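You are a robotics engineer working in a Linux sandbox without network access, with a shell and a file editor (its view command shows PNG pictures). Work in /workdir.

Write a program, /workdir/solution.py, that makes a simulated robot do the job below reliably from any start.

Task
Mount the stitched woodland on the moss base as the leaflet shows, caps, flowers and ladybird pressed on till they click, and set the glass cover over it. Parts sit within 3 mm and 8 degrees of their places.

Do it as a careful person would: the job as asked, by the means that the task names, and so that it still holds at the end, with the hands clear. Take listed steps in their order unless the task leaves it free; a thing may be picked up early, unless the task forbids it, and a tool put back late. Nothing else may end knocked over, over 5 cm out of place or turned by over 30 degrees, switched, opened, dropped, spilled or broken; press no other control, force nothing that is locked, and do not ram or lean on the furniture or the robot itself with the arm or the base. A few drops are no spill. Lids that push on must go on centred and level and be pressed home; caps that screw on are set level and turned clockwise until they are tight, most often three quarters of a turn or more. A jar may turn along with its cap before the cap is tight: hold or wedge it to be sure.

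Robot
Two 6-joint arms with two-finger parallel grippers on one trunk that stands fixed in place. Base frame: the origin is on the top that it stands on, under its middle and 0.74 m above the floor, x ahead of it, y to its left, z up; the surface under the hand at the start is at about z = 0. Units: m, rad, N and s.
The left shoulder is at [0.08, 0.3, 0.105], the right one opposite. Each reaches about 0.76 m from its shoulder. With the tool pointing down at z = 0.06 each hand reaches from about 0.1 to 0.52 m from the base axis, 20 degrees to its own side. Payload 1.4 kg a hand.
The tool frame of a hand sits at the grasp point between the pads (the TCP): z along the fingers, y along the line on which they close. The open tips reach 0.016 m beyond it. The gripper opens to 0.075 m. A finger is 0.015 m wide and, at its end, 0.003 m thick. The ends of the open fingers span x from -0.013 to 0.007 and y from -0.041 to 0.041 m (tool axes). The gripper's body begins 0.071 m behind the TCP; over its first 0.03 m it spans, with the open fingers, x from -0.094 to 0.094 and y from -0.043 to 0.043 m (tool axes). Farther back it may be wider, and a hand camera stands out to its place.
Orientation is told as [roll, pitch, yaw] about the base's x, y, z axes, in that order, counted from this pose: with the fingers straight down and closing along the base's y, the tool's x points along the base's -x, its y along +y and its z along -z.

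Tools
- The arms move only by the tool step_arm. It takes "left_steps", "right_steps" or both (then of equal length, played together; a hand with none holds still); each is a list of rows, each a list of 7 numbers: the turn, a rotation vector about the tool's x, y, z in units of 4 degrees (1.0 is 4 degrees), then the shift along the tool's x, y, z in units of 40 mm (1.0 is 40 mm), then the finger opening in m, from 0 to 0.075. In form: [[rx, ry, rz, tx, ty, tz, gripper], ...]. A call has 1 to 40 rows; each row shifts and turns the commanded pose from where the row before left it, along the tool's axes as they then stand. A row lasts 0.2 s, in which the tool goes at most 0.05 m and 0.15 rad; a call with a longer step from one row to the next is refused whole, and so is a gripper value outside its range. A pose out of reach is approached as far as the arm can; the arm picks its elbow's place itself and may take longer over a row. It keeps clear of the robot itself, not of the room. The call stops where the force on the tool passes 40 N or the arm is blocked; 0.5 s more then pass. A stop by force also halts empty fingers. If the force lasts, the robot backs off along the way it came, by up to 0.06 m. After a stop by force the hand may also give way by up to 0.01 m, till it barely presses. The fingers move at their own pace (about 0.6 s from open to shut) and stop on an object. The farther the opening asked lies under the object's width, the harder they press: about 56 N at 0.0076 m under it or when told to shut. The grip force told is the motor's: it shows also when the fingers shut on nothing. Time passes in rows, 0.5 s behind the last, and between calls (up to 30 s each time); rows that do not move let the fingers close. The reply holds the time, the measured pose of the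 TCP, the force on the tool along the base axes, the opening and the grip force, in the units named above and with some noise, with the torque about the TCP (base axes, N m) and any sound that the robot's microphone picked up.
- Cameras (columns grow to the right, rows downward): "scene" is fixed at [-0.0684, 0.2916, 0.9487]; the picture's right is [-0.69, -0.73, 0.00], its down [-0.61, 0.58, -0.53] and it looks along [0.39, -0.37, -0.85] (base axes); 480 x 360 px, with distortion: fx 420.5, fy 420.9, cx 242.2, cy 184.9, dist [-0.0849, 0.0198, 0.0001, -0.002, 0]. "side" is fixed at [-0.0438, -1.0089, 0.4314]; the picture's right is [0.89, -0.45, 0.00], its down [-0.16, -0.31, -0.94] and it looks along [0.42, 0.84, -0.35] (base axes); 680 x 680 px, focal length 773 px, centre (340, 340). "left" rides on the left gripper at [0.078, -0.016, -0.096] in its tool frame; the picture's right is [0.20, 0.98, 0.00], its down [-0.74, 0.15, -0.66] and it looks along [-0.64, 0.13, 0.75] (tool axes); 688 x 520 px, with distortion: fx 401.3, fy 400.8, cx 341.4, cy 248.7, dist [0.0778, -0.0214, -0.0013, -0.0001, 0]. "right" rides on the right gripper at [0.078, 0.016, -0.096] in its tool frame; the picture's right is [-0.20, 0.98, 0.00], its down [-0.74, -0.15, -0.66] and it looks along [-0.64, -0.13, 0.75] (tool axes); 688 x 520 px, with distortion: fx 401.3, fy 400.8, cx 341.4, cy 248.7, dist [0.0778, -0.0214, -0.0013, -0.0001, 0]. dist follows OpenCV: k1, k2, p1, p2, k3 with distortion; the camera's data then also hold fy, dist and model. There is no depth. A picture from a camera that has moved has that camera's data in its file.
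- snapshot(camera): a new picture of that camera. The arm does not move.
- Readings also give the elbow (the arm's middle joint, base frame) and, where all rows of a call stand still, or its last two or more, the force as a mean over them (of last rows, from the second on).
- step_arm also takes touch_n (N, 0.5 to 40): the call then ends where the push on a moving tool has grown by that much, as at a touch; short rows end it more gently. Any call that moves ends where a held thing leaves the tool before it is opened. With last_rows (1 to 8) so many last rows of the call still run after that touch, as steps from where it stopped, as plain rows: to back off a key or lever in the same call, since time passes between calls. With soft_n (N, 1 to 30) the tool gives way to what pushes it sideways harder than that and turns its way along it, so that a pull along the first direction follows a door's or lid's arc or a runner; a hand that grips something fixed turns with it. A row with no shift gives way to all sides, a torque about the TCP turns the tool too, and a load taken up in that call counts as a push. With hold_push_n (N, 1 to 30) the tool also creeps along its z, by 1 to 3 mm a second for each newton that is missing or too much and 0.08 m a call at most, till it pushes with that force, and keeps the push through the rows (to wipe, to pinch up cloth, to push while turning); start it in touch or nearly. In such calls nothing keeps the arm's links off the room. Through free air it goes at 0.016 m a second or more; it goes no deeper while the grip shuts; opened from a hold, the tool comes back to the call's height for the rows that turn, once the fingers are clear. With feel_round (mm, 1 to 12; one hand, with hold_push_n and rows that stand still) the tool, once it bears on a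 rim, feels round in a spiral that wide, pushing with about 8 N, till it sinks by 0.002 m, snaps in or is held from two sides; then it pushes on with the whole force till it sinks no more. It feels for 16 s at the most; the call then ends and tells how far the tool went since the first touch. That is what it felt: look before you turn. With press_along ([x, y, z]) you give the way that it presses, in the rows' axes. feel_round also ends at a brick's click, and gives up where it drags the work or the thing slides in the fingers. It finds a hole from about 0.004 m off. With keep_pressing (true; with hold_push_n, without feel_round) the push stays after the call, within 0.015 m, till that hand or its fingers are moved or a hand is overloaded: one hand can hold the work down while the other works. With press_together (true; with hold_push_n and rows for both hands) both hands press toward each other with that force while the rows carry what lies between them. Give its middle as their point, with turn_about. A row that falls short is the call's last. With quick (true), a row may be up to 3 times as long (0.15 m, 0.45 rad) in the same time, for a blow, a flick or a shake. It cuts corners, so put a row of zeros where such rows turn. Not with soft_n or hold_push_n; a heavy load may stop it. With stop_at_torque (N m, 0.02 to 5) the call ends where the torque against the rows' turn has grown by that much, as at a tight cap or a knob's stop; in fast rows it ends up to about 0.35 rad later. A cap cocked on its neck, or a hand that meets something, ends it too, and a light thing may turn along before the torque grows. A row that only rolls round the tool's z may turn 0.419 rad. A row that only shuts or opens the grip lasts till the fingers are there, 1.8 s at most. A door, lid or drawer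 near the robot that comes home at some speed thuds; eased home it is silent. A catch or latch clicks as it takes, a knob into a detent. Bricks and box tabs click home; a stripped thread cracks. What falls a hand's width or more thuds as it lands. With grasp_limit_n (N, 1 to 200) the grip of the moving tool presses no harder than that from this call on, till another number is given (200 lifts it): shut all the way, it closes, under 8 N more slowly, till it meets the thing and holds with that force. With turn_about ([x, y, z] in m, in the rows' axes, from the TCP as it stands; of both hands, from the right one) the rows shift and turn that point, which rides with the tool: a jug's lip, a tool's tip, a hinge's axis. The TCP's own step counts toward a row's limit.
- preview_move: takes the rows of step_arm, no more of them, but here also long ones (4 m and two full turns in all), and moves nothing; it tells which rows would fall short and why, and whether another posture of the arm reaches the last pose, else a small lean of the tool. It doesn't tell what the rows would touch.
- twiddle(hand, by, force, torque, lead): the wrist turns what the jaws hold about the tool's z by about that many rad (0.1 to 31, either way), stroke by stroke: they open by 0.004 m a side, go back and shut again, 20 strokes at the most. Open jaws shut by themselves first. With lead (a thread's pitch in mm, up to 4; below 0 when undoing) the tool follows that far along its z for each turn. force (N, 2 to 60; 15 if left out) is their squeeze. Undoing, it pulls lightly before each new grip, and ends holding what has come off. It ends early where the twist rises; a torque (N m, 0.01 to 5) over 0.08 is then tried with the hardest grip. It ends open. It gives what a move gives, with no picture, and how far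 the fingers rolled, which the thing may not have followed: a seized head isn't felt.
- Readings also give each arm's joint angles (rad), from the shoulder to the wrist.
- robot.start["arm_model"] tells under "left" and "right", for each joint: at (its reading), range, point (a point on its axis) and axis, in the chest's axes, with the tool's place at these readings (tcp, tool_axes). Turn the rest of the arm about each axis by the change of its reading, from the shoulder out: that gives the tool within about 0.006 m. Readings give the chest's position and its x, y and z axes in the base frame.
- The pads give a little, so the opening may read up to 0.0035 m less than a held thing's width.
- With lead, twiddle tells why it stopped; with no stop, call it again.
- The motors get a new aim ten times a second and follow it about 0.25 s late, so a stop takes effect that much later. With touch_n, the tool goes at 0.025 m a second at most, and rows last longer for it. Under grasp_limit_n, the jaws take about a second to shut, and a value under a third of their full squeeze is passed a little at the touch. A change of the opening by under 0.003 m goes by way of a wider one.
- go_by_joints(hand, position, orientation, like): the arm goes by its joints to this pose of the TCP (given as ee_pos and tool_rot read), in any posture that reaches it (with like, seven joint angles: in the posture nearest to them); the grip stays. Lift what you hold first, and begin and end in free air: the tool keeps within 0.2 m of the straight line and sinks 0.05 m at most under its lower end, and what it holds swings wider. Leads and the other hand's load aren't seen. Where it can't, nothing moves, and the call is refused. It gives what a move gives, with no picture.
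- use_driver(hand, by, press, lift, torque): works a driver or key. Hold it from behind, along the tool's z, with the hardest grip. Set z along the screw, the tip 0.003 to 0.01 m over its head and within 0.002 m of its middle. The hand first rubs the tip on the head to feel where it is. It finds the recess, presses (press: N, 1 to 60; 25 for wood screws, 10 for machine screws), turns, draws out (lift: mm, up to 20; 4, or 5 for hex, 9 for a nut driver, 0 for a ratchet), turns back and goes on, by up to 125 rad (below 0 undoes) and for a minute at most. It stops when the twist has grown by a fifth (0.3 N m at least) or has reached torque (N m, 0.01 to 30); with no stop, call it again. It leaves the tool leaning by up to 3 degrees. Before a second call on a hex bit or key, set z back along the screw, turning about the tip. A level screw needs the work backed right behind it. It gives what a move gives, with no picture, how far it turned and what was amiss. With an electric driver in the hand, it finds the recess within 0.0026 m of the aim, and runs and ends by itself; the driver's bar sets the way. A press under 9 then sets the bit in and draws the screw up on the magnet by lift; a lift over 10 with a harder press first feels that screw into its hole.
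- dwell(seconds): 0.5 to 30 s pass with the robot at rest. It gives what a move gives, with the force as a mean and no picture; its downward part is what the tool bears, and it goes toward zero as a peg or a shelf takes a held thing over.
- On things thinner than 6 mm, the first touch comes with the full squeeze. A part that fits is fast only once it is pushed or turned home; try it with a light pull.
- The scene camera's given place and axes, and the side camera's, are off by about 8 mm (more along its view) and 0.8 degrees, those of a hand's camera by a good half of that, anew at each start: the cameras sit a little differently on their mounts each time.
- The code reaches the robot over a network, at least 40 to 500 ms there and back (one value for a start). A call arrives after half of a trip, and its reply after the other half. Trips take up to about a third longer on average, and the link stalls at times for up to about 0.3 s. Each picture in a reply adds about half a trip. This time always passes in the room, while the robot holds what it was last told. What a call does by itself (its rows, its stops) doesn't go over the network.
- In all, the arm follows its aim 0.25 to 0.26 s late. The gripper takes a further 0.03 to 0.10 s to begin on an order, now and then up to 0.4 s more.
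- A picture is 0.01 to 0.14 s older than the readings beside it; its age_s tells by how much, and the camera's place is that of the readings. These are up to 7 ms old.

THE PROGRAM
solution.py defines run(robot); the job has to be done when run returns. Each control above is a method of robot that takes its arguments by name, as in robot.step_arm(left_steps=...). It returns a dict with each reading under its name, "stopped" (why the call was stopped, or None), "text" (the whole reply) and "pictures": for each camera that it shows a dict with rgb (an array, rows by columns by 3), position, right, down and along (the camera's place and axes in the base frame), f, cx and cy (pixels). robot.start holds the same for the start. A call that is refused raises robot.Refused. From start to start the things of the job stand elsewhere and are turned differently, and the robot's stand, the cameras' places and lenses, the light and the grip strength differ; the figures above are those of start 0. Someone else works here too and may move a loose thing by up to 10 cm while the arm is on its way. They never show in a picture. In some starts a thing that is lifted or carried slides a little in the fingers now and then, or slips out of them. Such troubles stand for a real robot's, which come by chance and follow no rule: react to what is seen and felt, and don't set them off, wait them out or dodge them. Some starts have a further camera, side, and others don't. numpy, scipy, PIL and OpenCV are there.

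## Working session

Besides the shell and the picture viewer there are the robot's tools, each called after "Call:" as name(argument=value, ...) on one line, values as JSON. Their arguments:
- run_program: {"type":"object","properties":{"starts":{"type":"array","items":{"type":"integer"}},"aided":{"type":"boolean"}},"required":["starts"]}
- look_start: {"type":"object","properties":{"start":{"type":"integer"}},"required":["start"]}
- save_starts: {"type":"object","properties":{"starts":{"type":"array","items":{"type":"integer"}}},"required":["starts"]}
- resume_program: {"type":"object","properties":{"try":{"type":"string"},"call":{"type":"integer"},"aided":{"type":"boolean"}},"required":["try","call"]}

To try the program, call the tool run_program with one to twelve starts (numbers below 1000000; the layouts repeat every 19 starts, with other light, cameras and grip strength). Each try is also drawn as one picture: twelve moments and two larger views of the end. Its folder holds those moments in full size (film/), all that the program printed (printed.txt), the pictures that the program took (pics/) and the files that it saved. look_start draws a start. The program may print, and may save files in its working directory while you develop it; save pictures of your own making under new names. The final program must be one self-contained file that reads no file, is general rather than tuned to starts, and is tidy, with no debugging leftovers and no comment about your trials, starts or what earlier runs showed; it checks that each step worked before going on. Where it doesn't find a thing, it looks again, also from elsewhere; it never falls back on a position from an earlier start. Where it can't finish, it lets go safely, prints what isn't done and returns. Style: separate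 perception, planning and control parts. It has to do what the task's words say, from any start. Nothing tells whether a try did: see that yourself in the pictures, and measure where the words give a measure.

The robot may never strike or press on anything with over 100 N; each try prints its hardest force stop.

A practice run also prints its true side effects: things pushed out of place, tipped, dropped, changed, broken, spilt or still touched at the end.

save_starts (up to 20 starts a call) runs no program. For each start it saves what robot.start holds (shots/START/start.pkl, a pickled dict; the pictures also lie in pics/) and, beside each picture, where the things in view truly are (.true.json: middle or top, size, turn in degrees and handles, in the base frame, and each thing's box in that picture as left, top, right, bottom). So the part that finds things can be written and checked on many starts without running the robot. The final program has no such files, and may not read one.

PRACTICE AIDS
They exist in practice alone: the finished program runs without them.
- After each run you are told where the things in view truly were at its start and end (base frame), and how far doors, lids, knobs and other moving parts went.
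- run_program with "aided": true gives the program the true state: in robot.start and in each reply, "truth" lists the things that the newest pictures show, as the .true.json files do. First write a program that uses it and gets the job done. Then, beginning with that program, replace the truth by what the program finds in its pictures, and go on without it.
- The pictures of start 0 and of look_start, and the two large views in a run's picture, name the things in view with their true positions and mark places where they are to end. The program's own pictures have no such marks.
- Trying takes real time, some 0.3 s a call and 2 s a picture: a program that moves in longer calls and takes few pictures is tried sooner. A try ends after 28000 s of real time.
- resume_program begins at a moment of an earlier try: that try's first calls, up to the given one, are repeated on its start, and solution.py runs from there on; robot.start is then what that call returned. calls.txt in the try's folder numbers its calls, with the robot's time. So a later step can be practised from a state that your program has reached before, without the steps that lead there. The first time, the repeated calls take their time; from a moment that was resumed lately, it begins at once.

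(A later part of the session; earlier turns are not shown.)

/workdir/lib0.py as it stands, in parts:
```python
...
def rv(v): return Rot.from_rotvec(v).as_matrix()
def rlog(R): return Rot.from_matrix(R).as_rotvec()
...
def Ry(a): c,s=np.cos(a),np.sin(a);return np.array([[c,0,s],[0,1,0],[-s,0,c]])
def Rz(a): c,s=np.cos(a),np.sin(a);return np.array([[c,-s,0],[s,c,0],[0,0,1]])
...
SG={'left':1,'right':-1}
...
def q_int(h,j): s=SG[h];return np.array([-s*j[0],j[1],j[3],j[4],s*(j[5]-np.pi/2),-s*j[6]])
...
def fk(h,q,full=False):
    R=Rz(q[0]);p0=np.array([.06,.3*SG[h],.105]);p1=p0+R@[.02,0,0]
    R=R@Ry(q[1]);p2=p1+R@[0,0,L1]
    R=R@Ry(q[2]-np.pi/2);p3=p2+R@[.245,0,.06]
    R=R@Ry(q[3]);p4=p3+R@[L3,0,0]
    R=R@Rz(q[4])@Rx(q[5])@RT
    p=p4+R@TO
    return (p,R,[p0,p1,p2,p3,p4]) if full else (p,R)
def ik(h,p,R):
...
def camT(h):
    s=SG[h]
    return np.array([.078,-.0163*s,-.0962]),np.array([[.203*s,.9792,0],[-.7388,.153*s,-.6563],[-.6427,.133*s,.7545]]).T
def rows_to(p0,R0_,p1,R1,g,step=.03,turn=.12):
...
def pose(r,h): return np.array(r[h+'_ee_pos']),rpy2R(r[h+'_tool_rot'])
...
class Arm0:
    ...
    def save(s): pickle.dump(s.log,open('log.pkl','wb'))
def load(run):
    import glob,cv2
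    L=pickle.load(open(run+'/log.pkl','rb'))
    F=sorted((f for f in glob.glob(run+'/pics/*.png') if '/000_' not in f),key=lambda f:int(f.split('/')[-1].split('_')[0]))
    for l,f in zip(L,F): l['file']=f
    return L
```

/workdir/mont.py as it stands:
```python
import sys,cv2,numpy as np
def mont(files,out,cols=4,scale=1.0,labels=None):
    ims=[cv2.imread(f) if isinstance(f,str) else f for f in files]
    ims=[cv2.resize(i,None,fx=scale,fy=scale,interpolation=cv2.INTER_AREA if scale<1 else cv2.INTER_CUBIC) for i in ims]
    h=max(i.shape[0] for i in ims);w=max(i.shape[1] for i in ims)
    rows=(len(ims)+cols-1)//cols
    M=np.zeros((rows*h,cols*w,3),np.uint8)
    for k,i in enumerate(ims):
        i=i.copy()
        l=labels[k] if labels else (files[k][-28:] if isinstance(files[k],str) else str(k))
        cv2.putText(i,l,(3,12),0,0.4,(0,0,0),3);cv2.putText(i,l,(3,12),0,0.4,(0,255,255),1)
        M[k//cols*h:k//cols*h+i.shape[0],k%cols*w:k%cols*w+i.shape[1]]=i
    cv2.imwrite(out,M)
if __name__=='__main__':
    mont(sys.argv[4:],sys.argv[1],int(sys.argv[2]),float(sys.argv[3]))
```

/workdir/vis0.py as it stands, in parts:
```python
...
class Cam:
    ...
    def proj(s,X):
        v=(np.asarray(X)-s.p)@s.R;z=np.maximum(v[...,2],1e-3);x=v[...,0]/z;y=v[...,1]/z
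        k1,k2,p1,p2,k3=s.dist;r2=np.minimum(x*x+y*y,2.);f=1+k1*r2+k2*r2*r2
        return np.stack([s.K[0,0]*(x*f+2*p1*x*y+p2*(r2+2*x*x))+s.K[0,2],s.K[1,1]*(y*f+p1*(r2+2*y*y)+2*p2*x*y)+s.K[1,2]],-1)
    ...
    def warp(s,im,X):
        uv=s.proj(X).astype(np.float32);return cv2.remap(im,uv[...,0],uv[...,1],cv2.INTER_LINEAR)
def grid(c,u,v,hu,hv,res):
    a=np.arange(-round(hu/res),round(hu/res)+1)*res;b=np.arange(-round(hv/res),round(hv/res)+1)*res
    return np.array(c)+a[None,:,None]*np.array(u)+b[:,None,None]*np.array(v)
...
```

View /workdir/v/a.png

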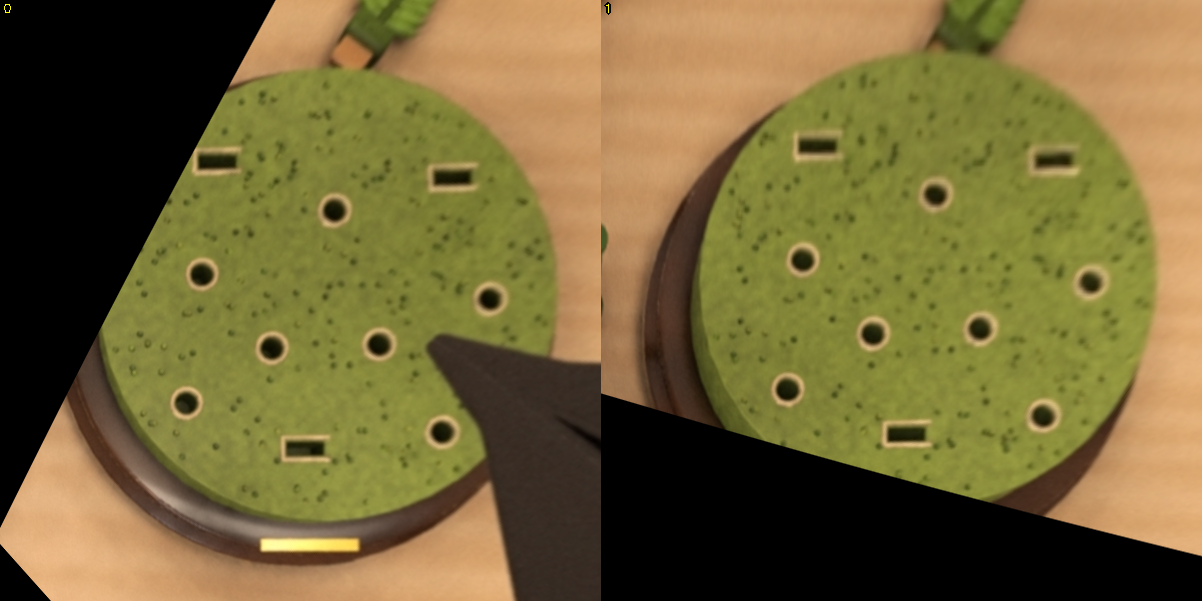

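```bash
cd /workdir; cat >> vis0.py <<'E'
SOCK=np.array([[-.053,.005],[-.056,-.047],[-.002,.034],[-.023,-.023],[.0195,-.018],[.0625,.003],[.047,-.0515],[-.050,.0505],[.044,.0505],[-.008,-.062]])
def rim_template(slot,res,half=.012):
    a=np.arange(-round(half/res),round(half/res)+1)*res;x,y=np.meshgrid(a,a)
    if slot:
        hx,hy=.0087,.0046
        d=np.minimum(np.hypot(np.maximum(abs(x)-hx,0),abs(y)-hy),np.hypot(x+hx,np.maximum(abs(y)-hy,0)))
    else: d=np.hypot(x,y)-.0057
    return np.exp(-.5*(d/max(.0007,res))**2).astype(np.float32)
def peak(m):
    _,v,_,(i,j)=cv2.minMaxLoc(m)
    if not(0<i<m.shape[1]-1 and 0<j<m.shape[0]-1): return -1,np.array([i,j],float)
    f=lambda a,b,c:.5*(a-c)/min(a-2*b+c,-1e-9)
    return v,np.array([i+f(*m[j,i-1:i+2]),j+f(*m[j-1:j+2,i])])
def sockets(im,cam,b,yaw,S=SOCK):
    from scipy.optimize import least_squares
    f=im[...,2].astype(np.float32)+im[...,0];c=np.array([b[0],b[1],.034]);best=(-1,)
    T=np.zeros((161,161),np.float32)
    for k,s in enumerate(S):
        i,j=np.round(s/.001).astype(int)+80;T[j-12:j+13,i-12:i+13]+=rim_template(k>6,.001)
    for a in yaw+np.radians(np.arange(-9,10,1.5)):
      for sc in (.96,1,1.04):
        R=Rz(a)*sc;P=cam.warp(f,grid(c,R[:,0],R[:,1],.115,.115,.001));M=cv2.medianBlur((P/2).astype(np.uint8),11)*np.float32(2)
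        v,u=peak(cv2.matchTemplate(np.clip((P-M)/(M+20),0,.5),T-T.mean(),cv2.TM_CCORR))
        if v>best[0]: best=(v,R,c+R[:,:2]@((u-35)*.001))
    _,R,c2=best;X=c+S@Rz(yaw)[:,:2].T;uv=cam.proj(c2+S@R[:,:2].T);good=np.ones(10,bool)
    for it in range(4):
        mk=lambda x:Cam(cam.d,cam.p+x[:3],rv(x[3:])@cam.R)
        sol=least_squares(lambda x:np.r_[(mk(x).proj(X)-uv)[good].ravel(),x[:3]/.1,x[3:]/.5],np.zeros(6),loss='soft_l1',f_scale=.5);c1=mk(sol.x)
        if it==3: break
        R=Rz(yaw);sr=.005 if it==0 else .002
        for k in range(10):
            P=c1.warp(f,grid(X[k],R[:,0],R[:,1],.012+sr,.012+sr,.00025));m=np.median(P)
            v,u=peak(cv2.matchTemplate(np.maximum(P-m,0),rim_template(k>6,.00025),cv2.TM_CCOEFF_NORMED))
            good[k]=v>.72 and P.min()>0;uv[k]=c1.proj(X[k]+R[:,:2]@(u*.00025-sr))
    return c1,uv,good,(c1.proj(X)-uv)
E
cat > cal1.py <<'E'
from vis0 import *
import sys
D=[]
for s in (2,4,17):
    L=load(f'runs/004_start{s}')
    for i,l in enumerate(L):
        if l['tag']!='base': continue
        t=[t for t in l['truth'] if t['name']=='moss base'][0]
        c=Cam(l['cam']);c1,uv,good,res=sockets(cv2.imread(l['file']),c,t['centre'],np.radians(t['yaw']))
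        D.append(dict(l,s=s,uv=uv,good=good,c1=(c1.p,c1.R),b=t['centre'],yaw=np.radians(t['yaw']),prev=L[i-1]['qc'][l['h']]))
        print(good.sum(),'%.2f'%np.sqrt((res[good]**2).mean()),end=' | ')
pickle.dump(D,open('cal1.pkl','wb'))
E
time python3 cal1.py
```

```text
9 0.25 | 9 0.30 | 10 0.31 | 10 0.26 | 9 0.25 | 8 0.19 | 7 0.25 | 8 0.32 | 10 0.26 | 6 0.63 | 9 0.21 | 8 0.29 | 8 0.24 | 9 0.25 | 9 0.47 | 8 0.31 | 10 0.27 | 10 0.22 | 9 0.22 | 8 0.32 | 8 0.35 | 8 0.23 | 9 0.18 | 8 0.32 | 0 nan | 8 0.21 | 0 nan | 0 nan | 8 0.25 | 10 0.20 | 0 nan | 8 0.27 | 6 0.18 | 10 0.25 | 9 0.29 | 2 0.01 | 1 0.00 | 2 0.01 | 10 0.22 | 7 0.19 | 2 0.00 | 0 nan | 8 0.24 | 0 nan | 1 0.00 | 0 nan | 0 nan | 0 nan | 9 0.26 | 10 0.36 | 8 0.34 | 8 0.23 | 8 0.26 | 0 nan | 8 0.33 | 9 0.24 | 8 0.29 | 8 0.21 | 6 0.52 | 9 0.23 | 8 0.32 | 8 0.25 | 10 0.29 | 9 0.52 | 10 0.24 | 8 0.35 | 10 0.27 | 10 0.25 | 8 0.17 | 6 0.19 | 9 0.38 | 9 0.23 | 10 0.22 | 8 0.27 | 9 0.24 | 9 0.32 | 9 0.19 | 9 0.22 | 9 0.17 | 8 0.26 | 8 0.24 | 8 0.19 | 8 0.21 | 10 0.29 | 6 0.16 | 8 0.17 | 8 0.20 | 8 0.32 | 9 0.36 | 8 0.15 | 7 0.20 | 9 0.74 | 10 0.21 | 8 0.27 | 8 0.20 | 8 0.38 | 1 0.00 | 8 0.34 | 10 0.65 | 10 0.38 | 9 0.38 | 5 0.11 | 9 0.32 | 6 0.24 | 9 0.44 | 1 0.00 | 7 0.29 | 9 0.33 | 8 0.67 | 9 0.50 | 9 0.32 | 9 0.33 | 0 nan | 7 0.31 | 8 0.43 | 0 nan | 7 0.52 | 9 0.26 | 10 0.41 | 9 0.36 | 8 0.51 | 8 0.35 | 9 0.24 | 8 0.44 | 8 0.39 | 9 0.45 | 8 0.52 | 7 0.42 | 9 0.33 | 10 0.30 | 9 0.51 | 8 0.30 | 9 0.31 | 9 0.53 | 9 0.33 | 10 0.36 | 8 0.66 | 8 0.31 | 8 0.38 | 8 0.47 | 9 0.37 | 8 0.30 | 10 0.41 | 10 0.37 | /workdir/cal1.py:11: RuntimeWarning: Mean of empty slice.
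  print(good.sum(),'%.2f'%np.sqrt((res[good]**2).mean()),end=' | ')
numpy/_core/_methods.py:144: RuntimeWarning: invalid value encountered in scalar divide
  ret = ret.dtype.type(ret / rcount)

real	1m20.832s
user	1m11.473s
sys	0m9.391s
```

```bash
cd /workdir; cat > cal2.py <<'E'
from vis0 import *
D=pickle.load(open('cal1.pkl','rb'))
for s in (2,4,17):
  for h in SG:
    E=[d for d in D if d['s']==s and d['h']==h];A=[];B=[];C=[]
    for d in E:
        p,R=pose(d['r'],h);c=Cam(d['cam']);A.append(np.r_[R.T@(c.p-p),rlog(R.T@c.R)])
        B.append(ik(h,p,R)-q_int(h,d['r'][h+'_joint angles']))
        if d['good'].sum()>=7: C.append(np.r_[R.T@(d['c1'][0]-c.p)*1000,np.degrees(R.T@rlog(d['c1'][1]@c.R.T))])
    print(s,h,np.mean(A,0),np.std(A,0));print('   dq',np.mean(B,0),np.std(B,0));print('   err',np.mean(C,0).round(1),np.std(C,0).round(1))
E
python3 cal2.py
```

```text
2 left [ 0.0781 -0.0164 -0.096  -0.5995 -0.488   1.3055] [0.0009 0.0004 0.0003 0.001  0.0017 0.0008]
   dq [ 0.0001 -0.0002 -0.0004  0.0005 -0.0003  0.0001] [0.0009 0.001  0.0009 0.0008 0.001  0.0007]
   err [ 1.1 -7.5 -8.7  0.   1.  -2.7] [10.4 11.7  4.4  1.5  2.2  0.9]
2 right [ 0.0783  0.0161 -0.0964 -0.5154 -0.6328  1.6896] [0.0004 0.0004 0.0002 0.0022 0.0016 0.0006]
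   dq [-0.0004 -0.0003 -0.0001  0.0007  0.0005 -0.0003] [0.001  0.001  0.0009 0.0008 0.0012 0.0012]
   err [ 11.8   4.  -16.3  -3.3  -1.6  -0.6] [ 7.4 10.1 14.4  2.   3.4  3.7]
4 left [ 0.0783 -0.0164 -0.0962 -0.5993 -0.4883  1.3039] [0.0006 0.0005 0.0002 0.0009 0.0005 0.0006]
   dq [ 0.     -0.0003 -0.0004  0.0008  0.     -0.0001] [0.0008 0.0011 0.0012 0.0011 0.0012 0.0011]
   err [ 5.  -6.6 -6.3  0.   1.6 -4.7] [ 7.4 10.8  2.3  1.8  1.7  1.2]
4 right [ 0.0783  0.0161 -0.0964 -0.5149 -0.6328  1.6901] [0.0003 0.0004 0.0002 0.0006 0.0008 0.0005]
   dq [-0.0003  0.0004 -0.0007  0.0011  0.0005 -0.0001] [0.0009 0.001  0.0008 0.0008 0.0012 0.0011]
   err [  9.1  -5.3 -10.5   0.3  -0.4  -4.1] [9.3 9.6 5.3 1.1 1.7 0.7]
17 left [ 0.0784 -0.0163 -0.0961 -0.5992 -0.4879  1.3048] [0.0006 0.0005 0.0003 0.001  0.0013 0.0007]
   dq [ 0.0002  0.0001 -0.0002  0.0003 -0.0001 -0.0001] [0.0009 0.001  0.0016 0.0012 0.001  0.0009]
   err [  5.7 -18.2  -1.5  -1.4  -0.2  -8.5] [7.2 9.5 6.  2.6 3.1 1. ]
17 right [ 0.0784  0.0161 -0.0964 -0.5148 -0.6329  1.6913] [0.0004 0.0003 0.0002 0.001  0.0006 0.0005]
   dq [-0.0002 -0.0001 -0.0005  0.0004  0.0002 -0.0002] [0.0013 0.0009 0.0012 0.0013 0.0015 0.001 ]
   err [ 14.2 -10.1 -14.3   0.4   0.   -6.6] [13.1 10.4  7.1  1.6  2.3  0.6]
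```

```bash
cd /workdir; python3 - <<'E'
s=open('vis0.py').read()
s=s.replace("def rim_template","SOCK=SOCK@Rz(np.radians(-3.6))[:2,:2].T\ndef rim_template").replace(".115,.115,.001",".14,.14,.001").replace("(u-35)","(u-60)").replace("(.96,1,1.04)","(.92,.96,1,1.04,1.08)")
open('vis0.py','w').write(s)
s=open('lib0.py').read()
s=s.replace("return np.array([.078,-.0163*s,-.0962]),np.array([[.203*s,.9792,0],[-.7388,.153*s,-.6563],[-.6427,.133*s,.7545]]).T","return np.array([.0783,-.01625*s,-.09625]),rv([-.5993,-.4881,1.3047] if s>0 else [-.515,-.6328,1.6903])")
open('lib0.py','w').write(s)
E
python3 cal1.py 2>&1 | tr '|' '\n' | awk '$1<6' | wc -l
cat > cal3.py <<'E'
from vis0 import *
from scipy.optimize import least_squares
D=pickle.load(open('cal1.pkl','rb'))
D=[d for d in D if d['good'].sum()>=6]
for d in D:
    h=d['h'];c,Rc=camT(h);cam=Cam(d['cam']);R=cam.R@Rc.T;d['q']=q=ik(h,cam.p-R@c,R)
    d['lag']=d['qc'][h]-q
    p,R,P=fk(h,q,True);a=Rz(q[0]);ax=[np.array([0,0,1.]),a[:,1],a[:,1],a[:,1],(a@Ry(q[1]+q[2]+q[3]-np.pi/2))[:,2],R[:,2]]
    ms=[(1,1.4,(P[1]+P[2])/2),(2,1.0,(P[2]+P[3])/2),(3,.47,P[4]*.75+P[3]*.25+ax[4]*.05),(4,.4,P[4]),(5,.7,P[4]+R@[.01,0,.075])]
    d['tau']=np.array([sum(ax[j]@np.cross(x-P[min(j,4)],[0,0,-9.81*m]) for k,m,x in ms if k>=j) for j in range(6)])
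def fit(E,S,terms,pr=False):
    sig=dict(off=[.05]*6,cam=[.006]*3+[.01]*3,sag=[.003,.003,.01,.01],gain=[.01]*6,back=[.005]*6,base=[.003]*3+[.01]*2,gb=[.005]*3,harm=[.01]*12,tool=[.004]*3+[.03]*3,f=[.02,5,5])
    sg=np.concatenate([sig[t] for t in terms]);ix=np.cumsum([0]+[len(sig[t]) for t in terms])
    def un(x): return {t:x[ix[i]:ix[i+1]] for i,t in enumerate(terms)}
    def camof(d,P):
        q=d['q']+P['off'];h=d['h']
        if 'sag' in P: q[1:5]+=P['sag']*d['tau'][1:5]
        if 'gain' in P: q+=P['gain']*(d['q']-[0,.4,1.3,1.2,0,0])
        if 'back' in P: q+=P['back']*np.sign(d['qc'][h]-d['prev'])
        if 'gb' in P: q[3:]+=P['gb']*np.tanh(d['tau'][3:]/.03)
        p,R=fk(h,q);c,Rc=camT(h)
        if 'tool' in P: p=p+R@P['tool'][:3];R=R@rv(P['tool'][3:])
        p=p+R@(c+P['cam'][:3]);R=R@rv(P['cam'][3:])@Rc
        if 'base' in P: B=rv([*P['base'][3:],0]);o=np.array([.06,.3*SG[h],0]);p=o+B@(p-o)+P['base'][:3];R=B@R
        cam=Cam(d['cam'],p,R)
        if 'f' in P: cam.K[0,0]*=1+P['f'][0];cam.K[1,1]*=1+P['f'][0];cam.K[:2,2]+=P['f'][1:]
        return cam
    def res(x):
        P=un(x*sg);return np.concatenate([(camof(d,P).proj(np.r_[d['b'][:2],.034]+S@Rz(d['yaw'])[:,:2].T)-d['uv'])[d['good']].ravel() for d in E]+[x*.5])
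    sol=least_squares(res,np.zeros(len(sg)),method='lm');r=sol.fun[:-len(sg)];P=un(sol.x*sg)
    return np.sqrt((r**2).mean()),P,[camof(d,P) for d in E]
G={(s,h):[d for d in D if d['s']==s and d['h']==h] for s in (2,4,17) for h in SG}
if __name__=='__main__':
  for terms in (['off','cam'],['off','cam','tool'],['off','cam','sag'],['off','cam','gain'],['off','cam','back'],['off','cam','base'],['off','cam','sag','base','back'],['off','cam','sag','base','back','gain','tool','gb','f']):
    out=[fit(E,SOCK,terms) for E in G.values()]
    print(terms,np.array([o[0] for o in out]).round(2))
  for t in terms: print(t);print((np.array([o[1][t] for o in out])*1000).round(1))
E
time python3 cal3.py
```

```text
11
['off', 'cam'] [2.02 9.26 1.76 1.85 1.97 1.78]
['off', 'cam', 'tool'] [2.02 9.26 1.76 1.85 1.97 1.78]
['off', 'cam', 'sag'] [1.67 8.53 1.58 1.61 1.8  1.65]
['off', 'cam', 'gain'] [1.42 8.13 1.5  1.17 1.39 1.28]
['off', 'cam', 'back'] [1.87 7.34 1.71 1.67 1.67 1.56]
['off', 'cam', 'base'] [1.47 8.14 1.4  1.6  1.7  1.48]
['off', 'cam', 'sag', 'base', 'back'] [1.28 6.43 1.22 1.25 1.31 1.23]
['off', 'cam', 'sag', 'base', 'back', 'gain', 'tool', 'gb', 'f'] [0.73 5.35 0.73 0.7  0.89 0.69]
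off
[[  22.5   61.   -92.7    7.8  -19.5    2. ]
 [ -87.9  -51.6  454.9 -216.2   21.3   25. ]
 [  38.4   21.3  -51.1   39.8  -31.    -6.8]
 [   8.8   53.3 -132.8    1.6  -27.2    1.6]
 [  21.1  -18.   -65.    33.5   18.3  -73.5]
 [  -1.6   78.3  -88.8   29.9   -2.8  -35.8]]
cam
[[ 2.8 -0.9 -0.6  0.   0.9  0.3]
 [-3.2 -2.7 -0.4 -0.8 11.   1.8]
 [ 1.5  1.7  1.6 -1.4  2.1 -0.9]
 [ 5.6  0.  -0.3 -0.4  2.4  0.3]
 [ 4.9 -2.6 -3.   0.2  0.8 -2.3]
 [ 5.9  1.9  1.5 -0.1  2.3 -1.8]]
sag
[[ -2.6   9.9  15.1  30.1]
 [-22.2 -53.7  49.6 -90.4]
 [ -0.5   4.2  18.2  13.2]
 [ -1.   14.5   5.7  24.2]
 [  6.1   4.8  13.4  23. ]
 [ -7.    9.    5.8   9.9]]
base
[[  -2.6   10.1   -0.3   -7.1  -23.5]
 [  -6.6    7.    -4.  -133.7   96.2]
 [   2.5    7.4   -2.8    0.4  -15.7]
 [  -2.2   -5.4    7.8  -13.5   -0.7]
 [   2.7    5.5   -3.2    2.5  -24.6]
 [   2.6   -7.5    7.   -17.     9.3]]
back
[[-2.4 -0.2 -0.2 -0.7 -0.7 -0.3]
 [ 4.8 10.4 -7.8 10.3 16.9 -3.7]
 [-2.4 -0.5 -0.3 -1.  -1.2  0.5]
 [-2.   1.   0.3 -0.1 -0.6 -0.3]
 [-2.7 -0.4 -0.1 -0.2 -2.4 -1.4]
 [-1.5 -0.3 -0.2 -0.9 -0.7  0.6]]
gain
[[ 10.9  49.5  34.7  39.6  11.   -1.7]
 [108.6 200.8  21.3   2.7  78.3  -0.5]
 [ 11.8  38.5  34.   33.2   6.   -3.7]
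 [ 14.4  39.2  32.7  35.8  20.2   1.7]
 [ 15.9 -16.5  39.4  43.5  20.3  -3.1]
 [ 12.9  82.1  31.9  22.6   6.9   1.4]]
tool
[[  1.3  -0.4  -0.3  -1.8   2.4   1.7]
 [ -1.4  -1.2  -0.  -13.3 107.5  12. ]
 [  0.7   0.7   0.7  -9.2  12.1  -4.3]
 [  2.5   0.   -0.2  -3.9   8.9   0.5]
 [  2.1  -1.2  -1.3  -3.5   1.4 -23.4]
 [  2.6   0.8   0.7   4.3   3.7 -14.8]]
gb
[[ 0.1  1.9  0.2]
 [-2.2 -5.3 28.5]
 [ 0.4  2.8 -4.5]
 [ 0.   1.7  4.4]
 [ 0.3  0.3 -3.2]
 [ 0.3  0.9  4.2]]
f
[[     2.2  -2150.8   3573.1]
 [  -111.8  -4814.9 -51476.5]
 [    -1.    -196.7   1030.2]
 [    -5.7  -2603.4  -6941.5]
 [     4.1   -289.3   4347.1]
 [   -30.1   -210.3  -8501.2]]
real	0m28.795s
user	0m28.815s
sys	0m0.089s
```

```bash
cd /workdir; cat > cal4.py <<'E'
from cal3 import *
# socket shape from free-camera bundle
S=SOCK.copy()
for it in range(6):
    acc=[[] for _ in S]
    for d in D:
        Rb=Rz(d['yaw'])[:,:2];X=np.r_[d['b'][:2],.034]+S@Rb.T;g=d['good']
        mk=lambda x:Cam(d['cam'],d['c1'][0]+x[:3],rv(x[3:])@d['c1'][1])
        sol=least_squares(lambda x:(mk(x).proj(X)-d['uv'])[g].ravel(),np.zeros(6),method='lm');c=mk(sol.x);d['c1']=(c.p,c.R);d['rms']=np.sqrt((sol.fun**2).mean())
        e=(c.onz(d['uv'],.034)-X)@Rb
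        for k in np.flatnonzero(g): acc[k].append(e[k])
    S+=np.array([np.mean(a,0) for a in acc])
print([round(np.mean([d['rms'] for d in E]),2) for E in G.values()])
print((S*1000).round(2).tolist());np.save('S.npy',S)
for sc in (.92,.94,.96,.98,1):
    print(sc,np.array([fit(E,S*sc,['off','cam','sag','base','back'])[0] for E in G.values()]).round(2))
E=G[2,'right'];r,P,C=fit(E,S*.96,['off','cam'])
for d,c in zip(E,C): print(d['file'][-14:],d['good'].sum(),round(d['rms'],2),((d['c1'][0]-c.p)*1000).round(1),d['lag'].round(3))
E
python3 cal4.py; python3 - <<'E'
import pickle
from mont import mont
D=pickle.load(open('cal1.pkl','rb'));F=[d['file'] for d in D if d['good'].sum()<6];print(F)
mont(F[:6],'v/a.png',3,.5)
E
```

```text
[np.float64(0.14), np.float64(0.12), np.float64(0.13), np.float64(0.15), np.float64(0.2), np.float64(0.16)]
[[-52.67, 8.36], [-58.83, -43.61], [0.46, 34.17], [-24.44, -21.24], [18.34, -19.49], [62.24, -1.13], [43.48, -54.33], [-46.99, 53.99], [47.03, 47.51], [-11.23, -61.46]]
0.92 [1.08 6.08 1.14 0.92 1.12 0.91]
0.94 [0.78 6.13 0.78 0.69 0.85 0.67]
0.96 [0.74 6.2  0.68 0.68 0.78 0.66]
0.98 [0.96 6.3  0.89 0.87 0.95 0.86]
1 [1.29 6.41 1.24 1.16 1.24 1.18]
/112_right.png 8 0.09 [  8.7 -24.2   6. ] [ 0.015  0.005 -0.018  0.008 -0.028 -0.01 ]
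/122_right.png 8 0.24 [-16.8   5.    4.1] [-0.001  0.014 -0.016  0.01   0.013  0.015]
/126_right.png 10 0.05 [-25.5   9.7  22.4] [ 0.018  0.001 -0.008  0.018 -0.024  0.024]
/133_right.png 8 0.14 [ -8.9 -14.3  -0.4] [-0.004  0.012  0.006  0.001  0.015 -0.007]
/136_right.png 6 0.14 [-15.7   3.1  16.2] [-0.003 -0.007  0.017 -0.018  0.014  0.017]
/140_right.png 10 0.13 [-19.4  11.1   0.8] [ 0.001  0.012 -0.022  0.012 -0.011  0.009]
/143_right.png 9 0.09 [-20.7   6.   -2.6] [ 0.     0.011 -0.023  0.012 -0.009 -0.012]
/147_right.png 9 0.12 [-19.9  13.2  12.6] [ 0.    -0.002  0.011 -0.014 -0.016  0.016]
/150_right.png 6 0.13 [-13.5  -2.9   5.3] [-0.005  0.017 -0.023  0.014  0.014 -0.01 ]
/154_right.png 8 0.09 [ -1.9 -11.1   6.4] [-0.003 -0.006  0.011 -0.011  0.01  -0.011]
/157_right.png 10 0.1 [-20.2  12.    5.5] [ 0.008  0.011  0.013  0.011 -0.011  0.012]
/160_right.png 7 0.08 [-19.8   1.5   3.3] [ 0.006  0.013 -0.02   0.011 -0.01  -0.011]
/164_right.png 6 0.2 [  0.2 -10.2   5.4] [ 0.006  0.016 -0.022 -0.012  0.009 -0.01 ]
/167_right.png 9 0.09 [-11.8  -5.8  28.5] [ 0.016  0.005  0.012  0.014 -0.018  0.027]
/172_right.png 8 0.13 [-17.3  13.2  10.9] [-0.003  0.008 -0.023 -0.012  0.005 -0.008]
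/175_right.png 10 0.09 [-21.4   0.1  28.2] [ 0.011 -0.002  0.012 -0.014 -0.028 -0.004]
/179_right.png 7 0.2 [-1.9 -9.7  3.1] [-0.003  0.017 -0.026  0.017  0.027 -0.01 ]
/182_right.png 8 0.1 [-19.4  -3.5   8.9] [-0.004  0.002  0.011 -0.013  0.012  0.013]
['runs/004_start2/pics/108_right.png', 'runs/004_start2/pics/115_right.png', 'runs/004_start2/pics/119_right.png', 'runs/004_start2/pics/129_right.png', 'runs/004_start2/pics/185_right.png', 'runs/004_start2/pics/189_right.png', 'runs/004_start17/pics/033_left.png']
```

View /workdir/v/a.png

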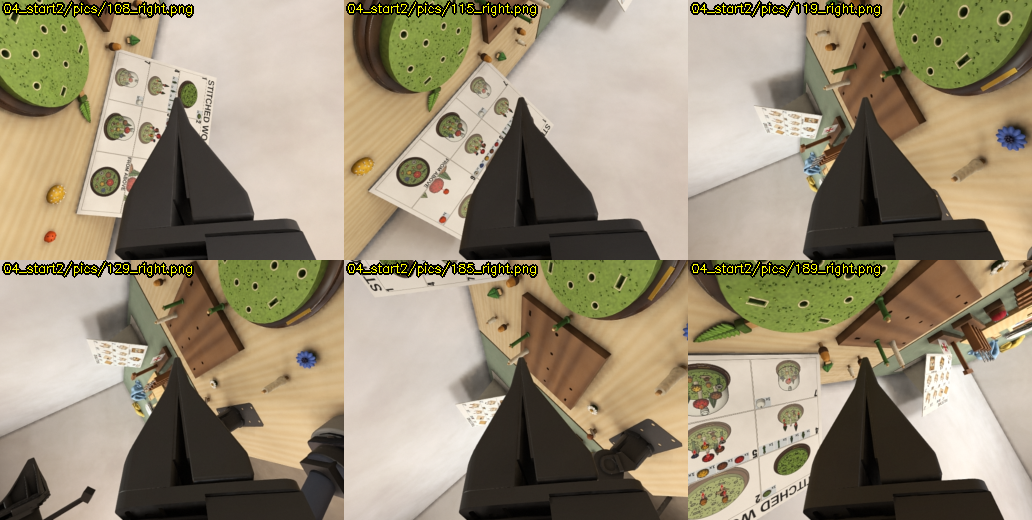

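```bash
cd /workdir; python3 - <<'E'
import numpy as np
S=np.load('S.npy')*.953
s=open('vis0.py').read()
s=s.replace("SOCK=SOCK@Rz(np.radians(-3.6))[:2,:2].T","SOCK=np.array(%s)"%S.round(5).tolist()).replace("hx,hy=.0087,.0046","hx,hy=.0083,.0044").replace("-.0057","-.0055")
open('vis0.py','w').write(s);print(S*1000)
E
python3 cal1.py >/dev/null 2>&1
cat > cal5.py <<'E'
from cal3 import *
for key in ((2,'right'),(4,'right')):
  for d in G[key][:18]:
    h=d['h'];c,Rc=camT(h);R=d['c1'][1]@Rc.T;q=ik(h,d['c1'][0]-R@c,R)
    print(d['q'].round(2),((q-d['q'])*1000).round(),np.degrees(rlog(fk(h,d['q'])[1].T@R)).round(1))
  print()
E
python3 cal5.py
```

```text
[[-50.19669885   7.96687685]
 [-56.0612344  -41.56346438]
 [  0.43542144  32.56249971]
 [-23.29351535 -20.24412091]
 [ 17.4799059  -18.57144686]
 [ 59.31489573  -1.07221766]
 [ 41.43367144 -51.77801411]
 [-44.77709193  51.45703729]
 [ 44.82280075  45.28093954]
 [-10.70140354 -58.57310372]]
[ 1.34 -0.36  1.86  1.24 -0.52 -1.15] [-88.  36. -52. -26.  87. 106.] [-1.3 -2.6 11.3]
[ 0.35 -0.91  2.26  0.94  0.59  0.65] [ 64. -89.   8. -56. -41.  58.] [-3.8 -3.9 -2.8]
[0.58 0.05 1.63 1.18 0.29 0.6 ] [  42.  -56.   62. -105.  -16.   49.] [-2.7 -4.  -0.9]
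[ 1.14 -0.86  2.22  1.01 -0.34  1.8 ] [ 223.  -14.  -17.   -8. -146.  185.] [-5.1  2.5  3.3]
[ 0.31  0.09  1.48  1.41  0.42 -0.87] [  22.  -51.   66. -123.   14.   26.] [ 3.2 -4.1 -2.2]
[ 0.19 -0.41  1.97  0.98  0.67  0.85] [ 28. -62.  27. -63. -15.  28.] [-2.8 -2.3 -2.9]
[ 1.    0.    1.62  1.15 -0.18  0.83] [ 63. -30.  37. -84. -26.  72.] [-3.8 -3.2  1.8]
[ 1.18  0.23  1.47  1.29 -0.38  0.47] [ 54. -17.  26. -80.  -6.  75.] [-2.6 -4.2  3. ]
[ 1.05 -0.72  2.48  0.39 -0.37  1.41] [127. -40.  10. -35. -99.  78.] [-5.  -0.1  2.5]
[ 1.04  0.19  1.4   1.42 -0.24 -0.37] [ 46. -11.   5. -77.  14.  54.] [ 0.6 -5.3  1.6]
[ 0.6  -0.08  1.47  1.3   0.19 -1.8 ] [  48.  -51.   54. -115.   12.   60.] [ 6.1 -0.8 -0.1]
[ 0.9  -0.09  1.57  1.29 -0.08  0.98] [ 71. -38.  38. -84. -28.  80.] [-4.4 -2.6  1.3]
[ 0.96  0.02  1.52  1.42 -0.36  0.57] [ 56. -35.  31. -70.  -4.  76.] [-3.2 -3.9  2.9]
[ 1.03  0.1   1.41  1.34 -0.13 -1.94] [  40.  -54.   67. -126.   34.   65.] [ 7.2 -0.3  2.3]
[ 1.48 -0.98  2.47  1.09 -0.68 -1.83] [201.  53. -56.  22. -87. 181.] [ 5.8 -0.1  2.3]
[ 0.88 -0.56  2.28  0.78 -0.17  1.88] [124. -49.  23. -45. -79. 105.] [-4.8  1.7  1.4]
[ 1.   -1.32  2.71  0.57 -0.37  1.83] [ 265.  -51.  -24.   12. -224.  123.] [-4.9  3.1  4. ]
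[ 1.07  0.2   1.41  1.32 -0.35 -1.28] [  37.  -33.   42. -112.   31.   52.] [ 5.3 -4.1  3. ]

[ 0.81 -0.35  1.82  1.31  0.23 -0.8 ] [ -3.  26. -23.   9. -17. -26.] [ 0.2  1.2 -1.2]
[ 1.12 -0.39  2.02  0.96 -0.37  1.94] [ 51.  34.  -8. -10. -69.  16.] [-1.  -2.2 -1.7]
[ 0.47 -0.9   2.71  0.32  0.3   1.9 ] [ 61.  24. -24.   2. -72.  10.] [ 0.2 -1.3 -1.2]
[ 0.88 -0.1   1.86  0.96 -0.11  1.44] [ 47.  19.  -5. -11. -65.  19.] [ 0.2 -2.6 -1.4]
[ 0.31 -0.81  2.27  0.84  0.65  0.91] [ 62.   1.  -9. -17. -65.  26.] [ 0.8 -0.7 -1.2]
[ 1.39 -0.37  1.86  1.23 -0.53 -1.15] [-16.  23. -29.   1.   4. -37.] [-0.1  0.2 -1.2]
[ 0.4  -0.91  2.26  0.93  0.6   0.65] [ 62.  -8.  -1. -20. -63.  23.] [ 0.6 -0.7 -1.6]
[ 1.39 -0.52  2.37  0.54 -0.65 -1.32] [ -9.  10. -14.   1.   4. -27.] [-0.1  0.1 -1.2]
[0.63 0.05 1.63 1.17 0.28 0.6 ] [ 37.  22. -28.   8. -47.  12.] [ 2.1 -0.6 -1.2]
[ 1.2  -0.86  2.2   1.05 -0.35  1.81] [ 72.  32. -15.  -6. -77.  29.] [-0.9 -1.4 -1.4]
[ 1.2  -0.85  2.18  0.95 -0.36 -1.43] [-42.  12. -13. -14.  33. -49.] [ 0.3 -0.1 -1.1]
[ 0.36  0.09  1.5   1.4   0.42 -0.89] [ 16.  26. -18.   0. -20. -18.] [-0.   1.3 -1.6]
[ 0.24 -0.4   1.97  0.99  0.67  0.86] [ 46.  23. -30.   2. -49.  18.] [ 1.7 -0.3 -0.9]
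[ 1.05  0.    1.61  1.15 -0.19  0.85] [ 36.  24. -11.  -5. -47.  14.] [ 1.3 -1.4 -1.2]
[ 1.22  0.23  1.47  1.28 -0.38  0.47] [ 29.  21. -10.  -1. -37.  10.] [ 1.6 -0.9 -1.1]
[ 1.08  0.22  1.39  1.42 -0.23 -0.37] [ 16.  35. -42.  23. -21.  -9.] [ 0.8  1.  -1.6]
[ 0.65 -0.08  1.47  1.31  0.19 -1.79] [ -1.  20.   3. -13.  -2. -20.] [-0.5  0.  -1. ]
[ 0.95 -0.08  1.57  1.3  -0.08  0.99] [ 43.  29. -22.   1. -53.  21.] [ 1.3 -1.7 -1.2]
```

```bash
cd /workdir; sed -i 's/^G={/D=[d for d in D if not d["file"].endswith("start2\/pics\/112_right.png")]\nG={/' cal3.py
cat > cal6.py <<'E'
from cal3 import *
for terms in (['off','cam'],['off','cam','sag'],['off','cam','back'],['off','cam','base'],['off','cam','gain'],['off','cam','sag','back'],['off','cam','sag','back','gb'],['off','cam','sag','back','gb','gain'],['off','cam','sag','back','gb','f'],['off','cam','sag','back','gb','base']):
    out=[fit(E,SOCK,terms) for E in G.values()]
    print(terms,np.array([o[0] for o in out]).round(2))
print(np.concatenate([(np.array([o[1][t] for o in out])*1000).round(1) for t in terms],1))
for (k,E),o in zip(G.items(),out):
    print(k,np.array([np.sqrt(((c.proj(np.r_[d['b'][:2],.034]+SOCK@Rz(d['yaw'])[:,:2].T)-d['uv'])[d['good']]**2).mean()) for d,c in zip(E,o[2])]).round(1))
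E
python3 cal6.py
```

```text
['off', 'cam'] [1.4  6.   1.58 1.55 1.61 1.62]
['off', 'cam', 'sag'] [1.1  2.57 1.37 1.1  1.36 1.34]
['off', 'cam', 'back'] [1.34 3.65 1.36 1.32 1.42 1.36]
['off', 'cam', 'base'] [1.18 1.79 1.13 1.15 1.11 1.12]
['off', 'cam', 'gain'] [1.22 2.41 1.38 1.27 1.34 1.4 ]
['off', 'cam', 'sag', 'back'] [1.   2.51 1.14 0.94 1.17 1.09]
['off', 'cam', 'sag', 'back', 'gb'] [0.95 2.43 1.11 0.89 1.13 1.07]
['off', 'cam', 'sag', 'back', 'gb', 'gain'] [0.83 1.98 1.01 0.85 1.04 1.  ]
['off', 'cam', 'sag', 'back', 'gb', 'f'] [0.91 2.37 1.07 0.86 1.11 1.05]
['off', 'cam', 'sag', 'back', 'gb', 'base'] [0.7  1.49 0.62 0.63 0.77 0.63]
[[  14.5   12.7  -30.7   22.2  -19.9    2.8   -1.9    0.1    1.8   -2.5    9.9    0.1    2.1    4.7    3.2   34.9   -2.4   -0.4    0.3   -0.    -0.9   -0.6    0.2    0.8    3.1    5.6   -1.6   -9.2
   -20.8  -35.9]
 [   8.1   35.7  -65.2 -104.4   17.4   18.9   -4.1   -4.2    2.8    4.6    9.5    2.     2.    10.6   -4.9   18.9   -1.8    1.3    1.2   -1.4   -0.4   -4.9   -1.     0.8   -2.9  -20.7   -2.8    3.6
    22.9  -24.7]
 [  27.5  -14.8  -11.2   50.7  -32.1  -12.    -3.2    2.8    1.4   -8.8   12.6   -1.3    2.8    3.3    4.4   14.8   -2.4   -0.3    0.3    0.2   -1.4   -0.7    0.5    2.3   -0.3   10.5   -2.8  -10.
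    -6.6  -25.1]
 [  23.1    9.   -67.6    1.7  -26.7    1.9    1.5   -0.7   -0.1   -7.4    0.7    0.4    2.6   11.1   -0.4   23.2   -1.9    0.7    0.2   -0.3   -0.8   -0.4    0.     1.5    0.1    5.8    2.7    0.
     2.8  -19.5]
 [   7.5   -3.4  -62.5   56.3   16.2  -96.5    0.6   -1.9    0.9   -1.2    8.3   -3.2    1.7    8.7   -4.     4.4   -2.3   -0.5   -0.4   -0.6   -1.1   -0.9    0.6    1.6   -2.     9.2   -3.7  -11.9
     3.6  -26.7]
 [   8.6  -10.4  -43.    23.5   -2.   -49.     5.     3.2   -2.7    4.3    1.6   -2.8    2.2    8.3    6.7   31.7   -1.9   -0.1   -0.3   -0.8   -1.1    0.9    0.2    0.6   -0.9    9.4   -0.9    1.1
    -2.4   -8.6]]
(2, 'left') [0.4 0.7 0.5 0.5 0.4 0.5 0.4 0.7 0.4 0.6 0.4 0.3 1.  0.5 0.9 0.8 0.5 0.6 0.6 1.6 0.8 0.6 1.  0.8]
(2, 'right') [1.2 1.  2.  0.8 2.1 0.9 0.3 1.2 1.1 1.9 1.  1.4 0.8 3.  1.7 0.8 1.1 2.1]
(4, 'left') [0.7 0.4 0.4 0.4 0.4 0.5 1.1 0.4 0.6 0.4 0.9 0.4 0.5 0.5 0.4 0.9 0.5 0.5 0.6 0.5 0.6 1.5 0.5 0.4]
(4, 'right') [0.6 0.6 0.7 0.5 0.3 1.  0.5 0.5 0.8 0.4 0.6 0.6 0.5 0.6 0.7 0.5 0.6 0.4 0.8 0.7 0.6 0.5 0.5 0.9]
(17, 'left') [0.5 0.5 1.2 0.8 0.8 0.4 0.7 0.5 0.4 0.5 0.9 0.8 0.5 0.6 0.5 1.7 0.5 0.8 0.8 0.6 1.  0.6]
(17, 'right') [0.9 0.4 0.5 0.5 0.8 0.4 0.4 0.8 0.4 0.5 0.5 0.6 0.5 0.8 0.3 0.8 1.2 0.6 0.6 0.7 0.6 0.3 0.5 0.6]
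```

```bash
cd /workdir; python3 - <<'E'
s=open('cal3.py').read()
s=s.replace("base=[.003]*3+[.01]*2,","base=[.03]*3+[.03]*2,bt=[.03]*3,link=[.003]*3,ax=[.005]*4,")
s=s.replace("        if 'tool' in P:","""        if 'link' in P:
            Q=fk(h,q,True)[2]
            for j in range(3): p=p+P['link'][j]*(Q[j+2]-Q[j+1])/np.linalg.norm(Q[j+2]-Q[j+1])
        if 'bt' in P: p=p+P['bt']
        if 'tool' in P:""")
s=s.replace("        if 'back' in P:","        if 'harm' in P: q+=P['harm'][:6]*np.sin(2*d['q'])+P['harm'][6:]*np.cos(2*d['q'])\n        if 'back' in P:").replace("sag=[.003,.003,.01,.01]","sag=[.01,.01,.03,.03]")
open('cal3.py','w').write(s)
E
cat > cal6.py <<'E'
from cal3 import *
np.set_printoptions(linewidth=250)
B=['off','cam','bt'];C=B+['sag','back']
for terms in (B,B+['sag'],B+['back'],C,C+['link'],C+['base'],C+['gain'],C+['harm'],C+['f'],C+['gb']):
    out=[fit(E,SOCK,terms) for E in G.values()]
    print(terms,np.array([o[0] for o in out]).round(2))
print(np.concatenate([(np.array([o[1][t] for o in out])*1000).round(1) for t in terms],1))
for (k,E),o in zip(G.items(),out):
    print(k,np.array([np.sqrt(((c.proj(np.r_[d['b'][:2],.034]+SOCK@Rz(d['yaw'])[:,:2].T)-d['uv'])[d['good']]**2).mean()) for d,c in zip(E,o[2])]).round(1))
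E
python3 cal6.py
```

```text
['off', 'cam', 'bt'] [1.29 1.83 1.2  1.18 1.23 1.13]
['off', 'cam', 'bt', 'sag'] [1.05 1.61 1.05 0.87 1.09 0.8 ]
['off', 'cam', 'bt', 'back'] [1.16 1.67 1.   1.   1.07 0.91]
['off', 'cam', 'bt', 'sag', 'back'] [0.93 1.54 0.81 0.74 0.96 0.65]
['off', 'cam', 'bt', 'sag', 'back', 'link'] [0.87 1.48 0.8  0.72 0.94 0.64]
['off', 'cam', 'bt', 'sag', 'back', 'base'] [0.71 1.5  0.67 0.65 0.78 0.63]
['off', 'cam', 'bt', 'sag', 'back', 'gain'] [0.82 1.42 0.79 0.68 0.91 0.57]
['off', 'cam', 'bt', 'sag', 'back', 'harm'] [0.72 1.07 0.71 0.61 0.88 0.54]
['off', 'cam', 'bt', 'sag', 'back', 'f'] [0.9  1.51 0.8  0.71 0.94 0.63]
['off', 'cam', 'bt', 'sag', 'back', 'gb'] [0.89 1.53 0.74 0.71 0.94 0.65]
[[  14.   -21.9  -28.3   17.7  -18.6    5.2   -2.1   -0.2    3.1   -3.    12.8    0.4    2.3    1.5   -4.     2.2    4.5    7.6   26.4   -2.    -0.2    0.3   -0.1   -0.7    0.1    0.2    2.3    2.4]
 [   7.     7.5  -55.  -106.    17.8   17.3   -3.    -4.1    1.8    4.9    6.8    2.   -22.6   -4.     7.5    2.3    9.3   -4.6    2.7   -1.1    1.7    1.1   -1.5    0.3   -3.8   -1.1    0.9   -1.6]
 [  26.4  -32.6   -4.9   50.4  -31.1   -9.8   -3.6    2.7    0.9   -8.6   14.5   -1.2    9.1   -1.6   -8.7    2.7    2.2    5.4    6.    -2.4   -0.2    0.1   -0.1   -1.4   -0.7    0.5    2.8   -1.9]
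 [  24.5   -1.2  -66.4    2.4  -27.     0.5    2.1   -0.7   -0.6   -7.7   -1.1    0.4    5.1    1.7    1.5    2.6   10.7   -0.9   14.1   -1.8    0.8    0.3   -0.3   -0.7   -0.6    0.     1.8   -0.4]
 [   5.4   -8.6  -77.5   60.8   17.6  -94.     1.2   -1.9    1.1   -1.     6.9   -3.2    7.8   -2.7  -10.9    1.5   10.2   -4.7   -0.9   -1.9   -0.4   -0.5   -0.7   -0.4   -0.2    0.6    1.9   -2.6]
 [   9.6  -13.8  -42.    23.8   -2.2  -49.7    5.1    3.3   -2.9    4.5    1.1   -2.9    9.2   -1.1    1.5    2.2    8.3    6.1   30.4   -2.    -0.2   -0.2   -0.8   -1.3    0.6    0.2    0.5   -0.8]]
(2, 'left') [0.7 0.9 1.  0.6 0.4 0.7 1.2 0.7 0.6 0.7 0.4 0.4 1.1 0.4 0.9 0.8 0.9 0.8 0.6 2.1 0.8 0.6 1.6 0.9]
(2, 'right') [1.2 1.1 1.9 0.7 2.2 0.9 0.5 1.2 1.3 1.9 1.  1.5 0.8 3.2 1.8 0.7 1.2 2. ]
(4, 'left') [0.9 0.7 0.7 0.5 0.3 0.6 1.2 0.6 0.8 0.6 0.8 0.4 0.5 0.5 0.4 0.8 0.9 0.6 0.7 0.6 0.6 1.6 0.7 1. ]
(4, 'right') [0.7 0.8 0.7 0.8 0.4 1.1 0.6 0.4 1.  0.5 0.5 0.6 0.4 0.8 0.8 0.7 0.6 0.6 0.8 0.7 0.7 0.7 0.6 1. ]
(17, 'left') [0.8 0.6 1.4 0.8 1.  0.5 0.8 0.9 0.8 0.6 1.1 1.  0.9 0.9 0.8 1.7 0.6 1.1 0.8 0.8 1.2 0.7]
(17, 'right') [1.  0.5 0.5 0.6 0.8 0.3 0.5 0.9 0.5 0.5 0.5 0.6 0.5 0.8 0.4 0.8 1.3 0.7 0.7 0.7 0.5 0.2 0.5 0.7]
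```

```bash
cd /workdir; python3 - <<'E'
s=open('cal3.py').read()
s=s.replace("bt=[.03]*3,","bt=[.03]*3,wr=[.05]*3,jr=[.05]*3,jt=[.02]*3,ro=[.05]*6,yaw=[.02],bz=[.02],")
s=s.replace("        if 'bt' in P:","""        if 'wr' in P: R=rv(P['wr'])@R
        if 'jr' in P: R=rv(Rz(q[0])@P['jr'])@R
        if 'jt' in P: p=p+Rz(q[0])@P['jt']
        if 'ro' in P: R=fk(h,q+P['ro'])[1]
        if 'bt' in P:""")
open('cal3.py','w').write(s)
E
cat > cal6.py <<'E'
from cal3 import *
np.set_printoptions(linewidth=250)
C=['off','cam','sag','back']
for terms in (C+['wr'],C+['jr'],C+['jt'],C+['ro'],C+['wr','bt'],C+['jr','bt'],C+['jt','bt'],C+['ro','bt'],C+['wr','jr','jt','bt']):
    out=[fit(E,SOCK,terms) for E in G.values()]
    print(terms,np.array([o[0] for o in out]).round(2))
print(np.concatenate([(np.array([o[1][t] for o in out])*1000).round(0) for t in terms],1))
E
python3 cal6.py
```

```text
['off', 'cam', 'sag', 'back', 'wr'] [0.9  2.23 1.07 0.87 1.02 1.02]
['off', 'cam', 'sag', 'back', 'jr'] [0.94 2.34 1.12 0.91 1.11 0.99]
['off', 'cam', 'sag', 'back', 'jt'] [0.95 2.39 1.11 0.84 1.14 1.02]
['off', 'cam', 'sag', 'back', 'ro'] [0.95 2.34 1.05 0.9  1.11 0.99]
['off', 'cam', 'sag', 'back', 'wr', 'bt'] [0.85 1.48 0.78 0.7  0.85 0.63]
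['off', 'cam', 'sag', 'back', 'jr', 'bt'] [0.85 1.44 0.8  0.72 0.87 0.62]
['off', 'cam', 'sag', 'back', 'jt', 'bt'] [0.92 1.47 0.81 0.73 0.94 0.65]
['off', 'cam', 'sag', 'back', 'ro', 'bt'] [0.88 1.41 0.79 0.71 0.87 0.61]
['off', 'cam', 'sag', 'back', 'wr', 'jr', 'jt', 'bt'] [0.75 1.32 0.74 0.67 0.78 0.6 ]
[[  14.  -28.   13.   24.  -24.    9.   -2.    0.    0.    0.   10.   -1.    2.   -1.    8.   32.   -3.   -0.   -0.   -0.   -2.   -1.  -30.  -15.    2.   13.   20.    2.    5.   -0.   -2.    2.    3.   -4.]
 [   7.   -3.   25. -119.   13.   22.   -2.   -4.    1.    9.    6.  -12.    3.    0.    3.   -6.   -0.    4.    1.   -3.    3.   -4.   -2.   16.   -2.   11.  -29.   -2.    3.   -3.    4.  -23.   -3.    9.]
 [  28.  -44.    8.   42.  -32.  -11.   -3.    2.    3.  -11.   13.   -3.    3.    1.   11.   26.   -3.   -1.    0.   -0.   -2.    0.  -12.  -25.   -1.   -6.   27.   -1.    5.    1.   -2.    5.    1.   -5.]
 [  27.   -1.  -68.    3.  -23.    3.    2.   -0.    0.   -6.    1.    3.    3.   11.    1.   28.   -2.    1.    0.   -1.   -0.    0.   -1.  -16.   -1.    5.    7.   -1.    2.   -2.    1.    2.    1.    2.]
 [   5.  -25.  -66.   56.   12.  -88.    0.   -3.    3.   -1.   10.  -11.    2.   10.    1.   27.   -3.   -1.   -1.   -1.   -2.   -1.  -19.  -33.    2.    1.   33.    2.    5.    2.   -3.    3.   -1.   -7.]
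 [   8.  -25.  -45.   13.    0.  -46.    6.    3.   -3.    5.   -0.   -7.    3.   10.    7.   33.   -2.   -0.   -0.   -1.   -2.    1.   -8.   -5.   -1.    4.   12.   -1.   -1.   -1.    0.    8.    1.    0.]]
```

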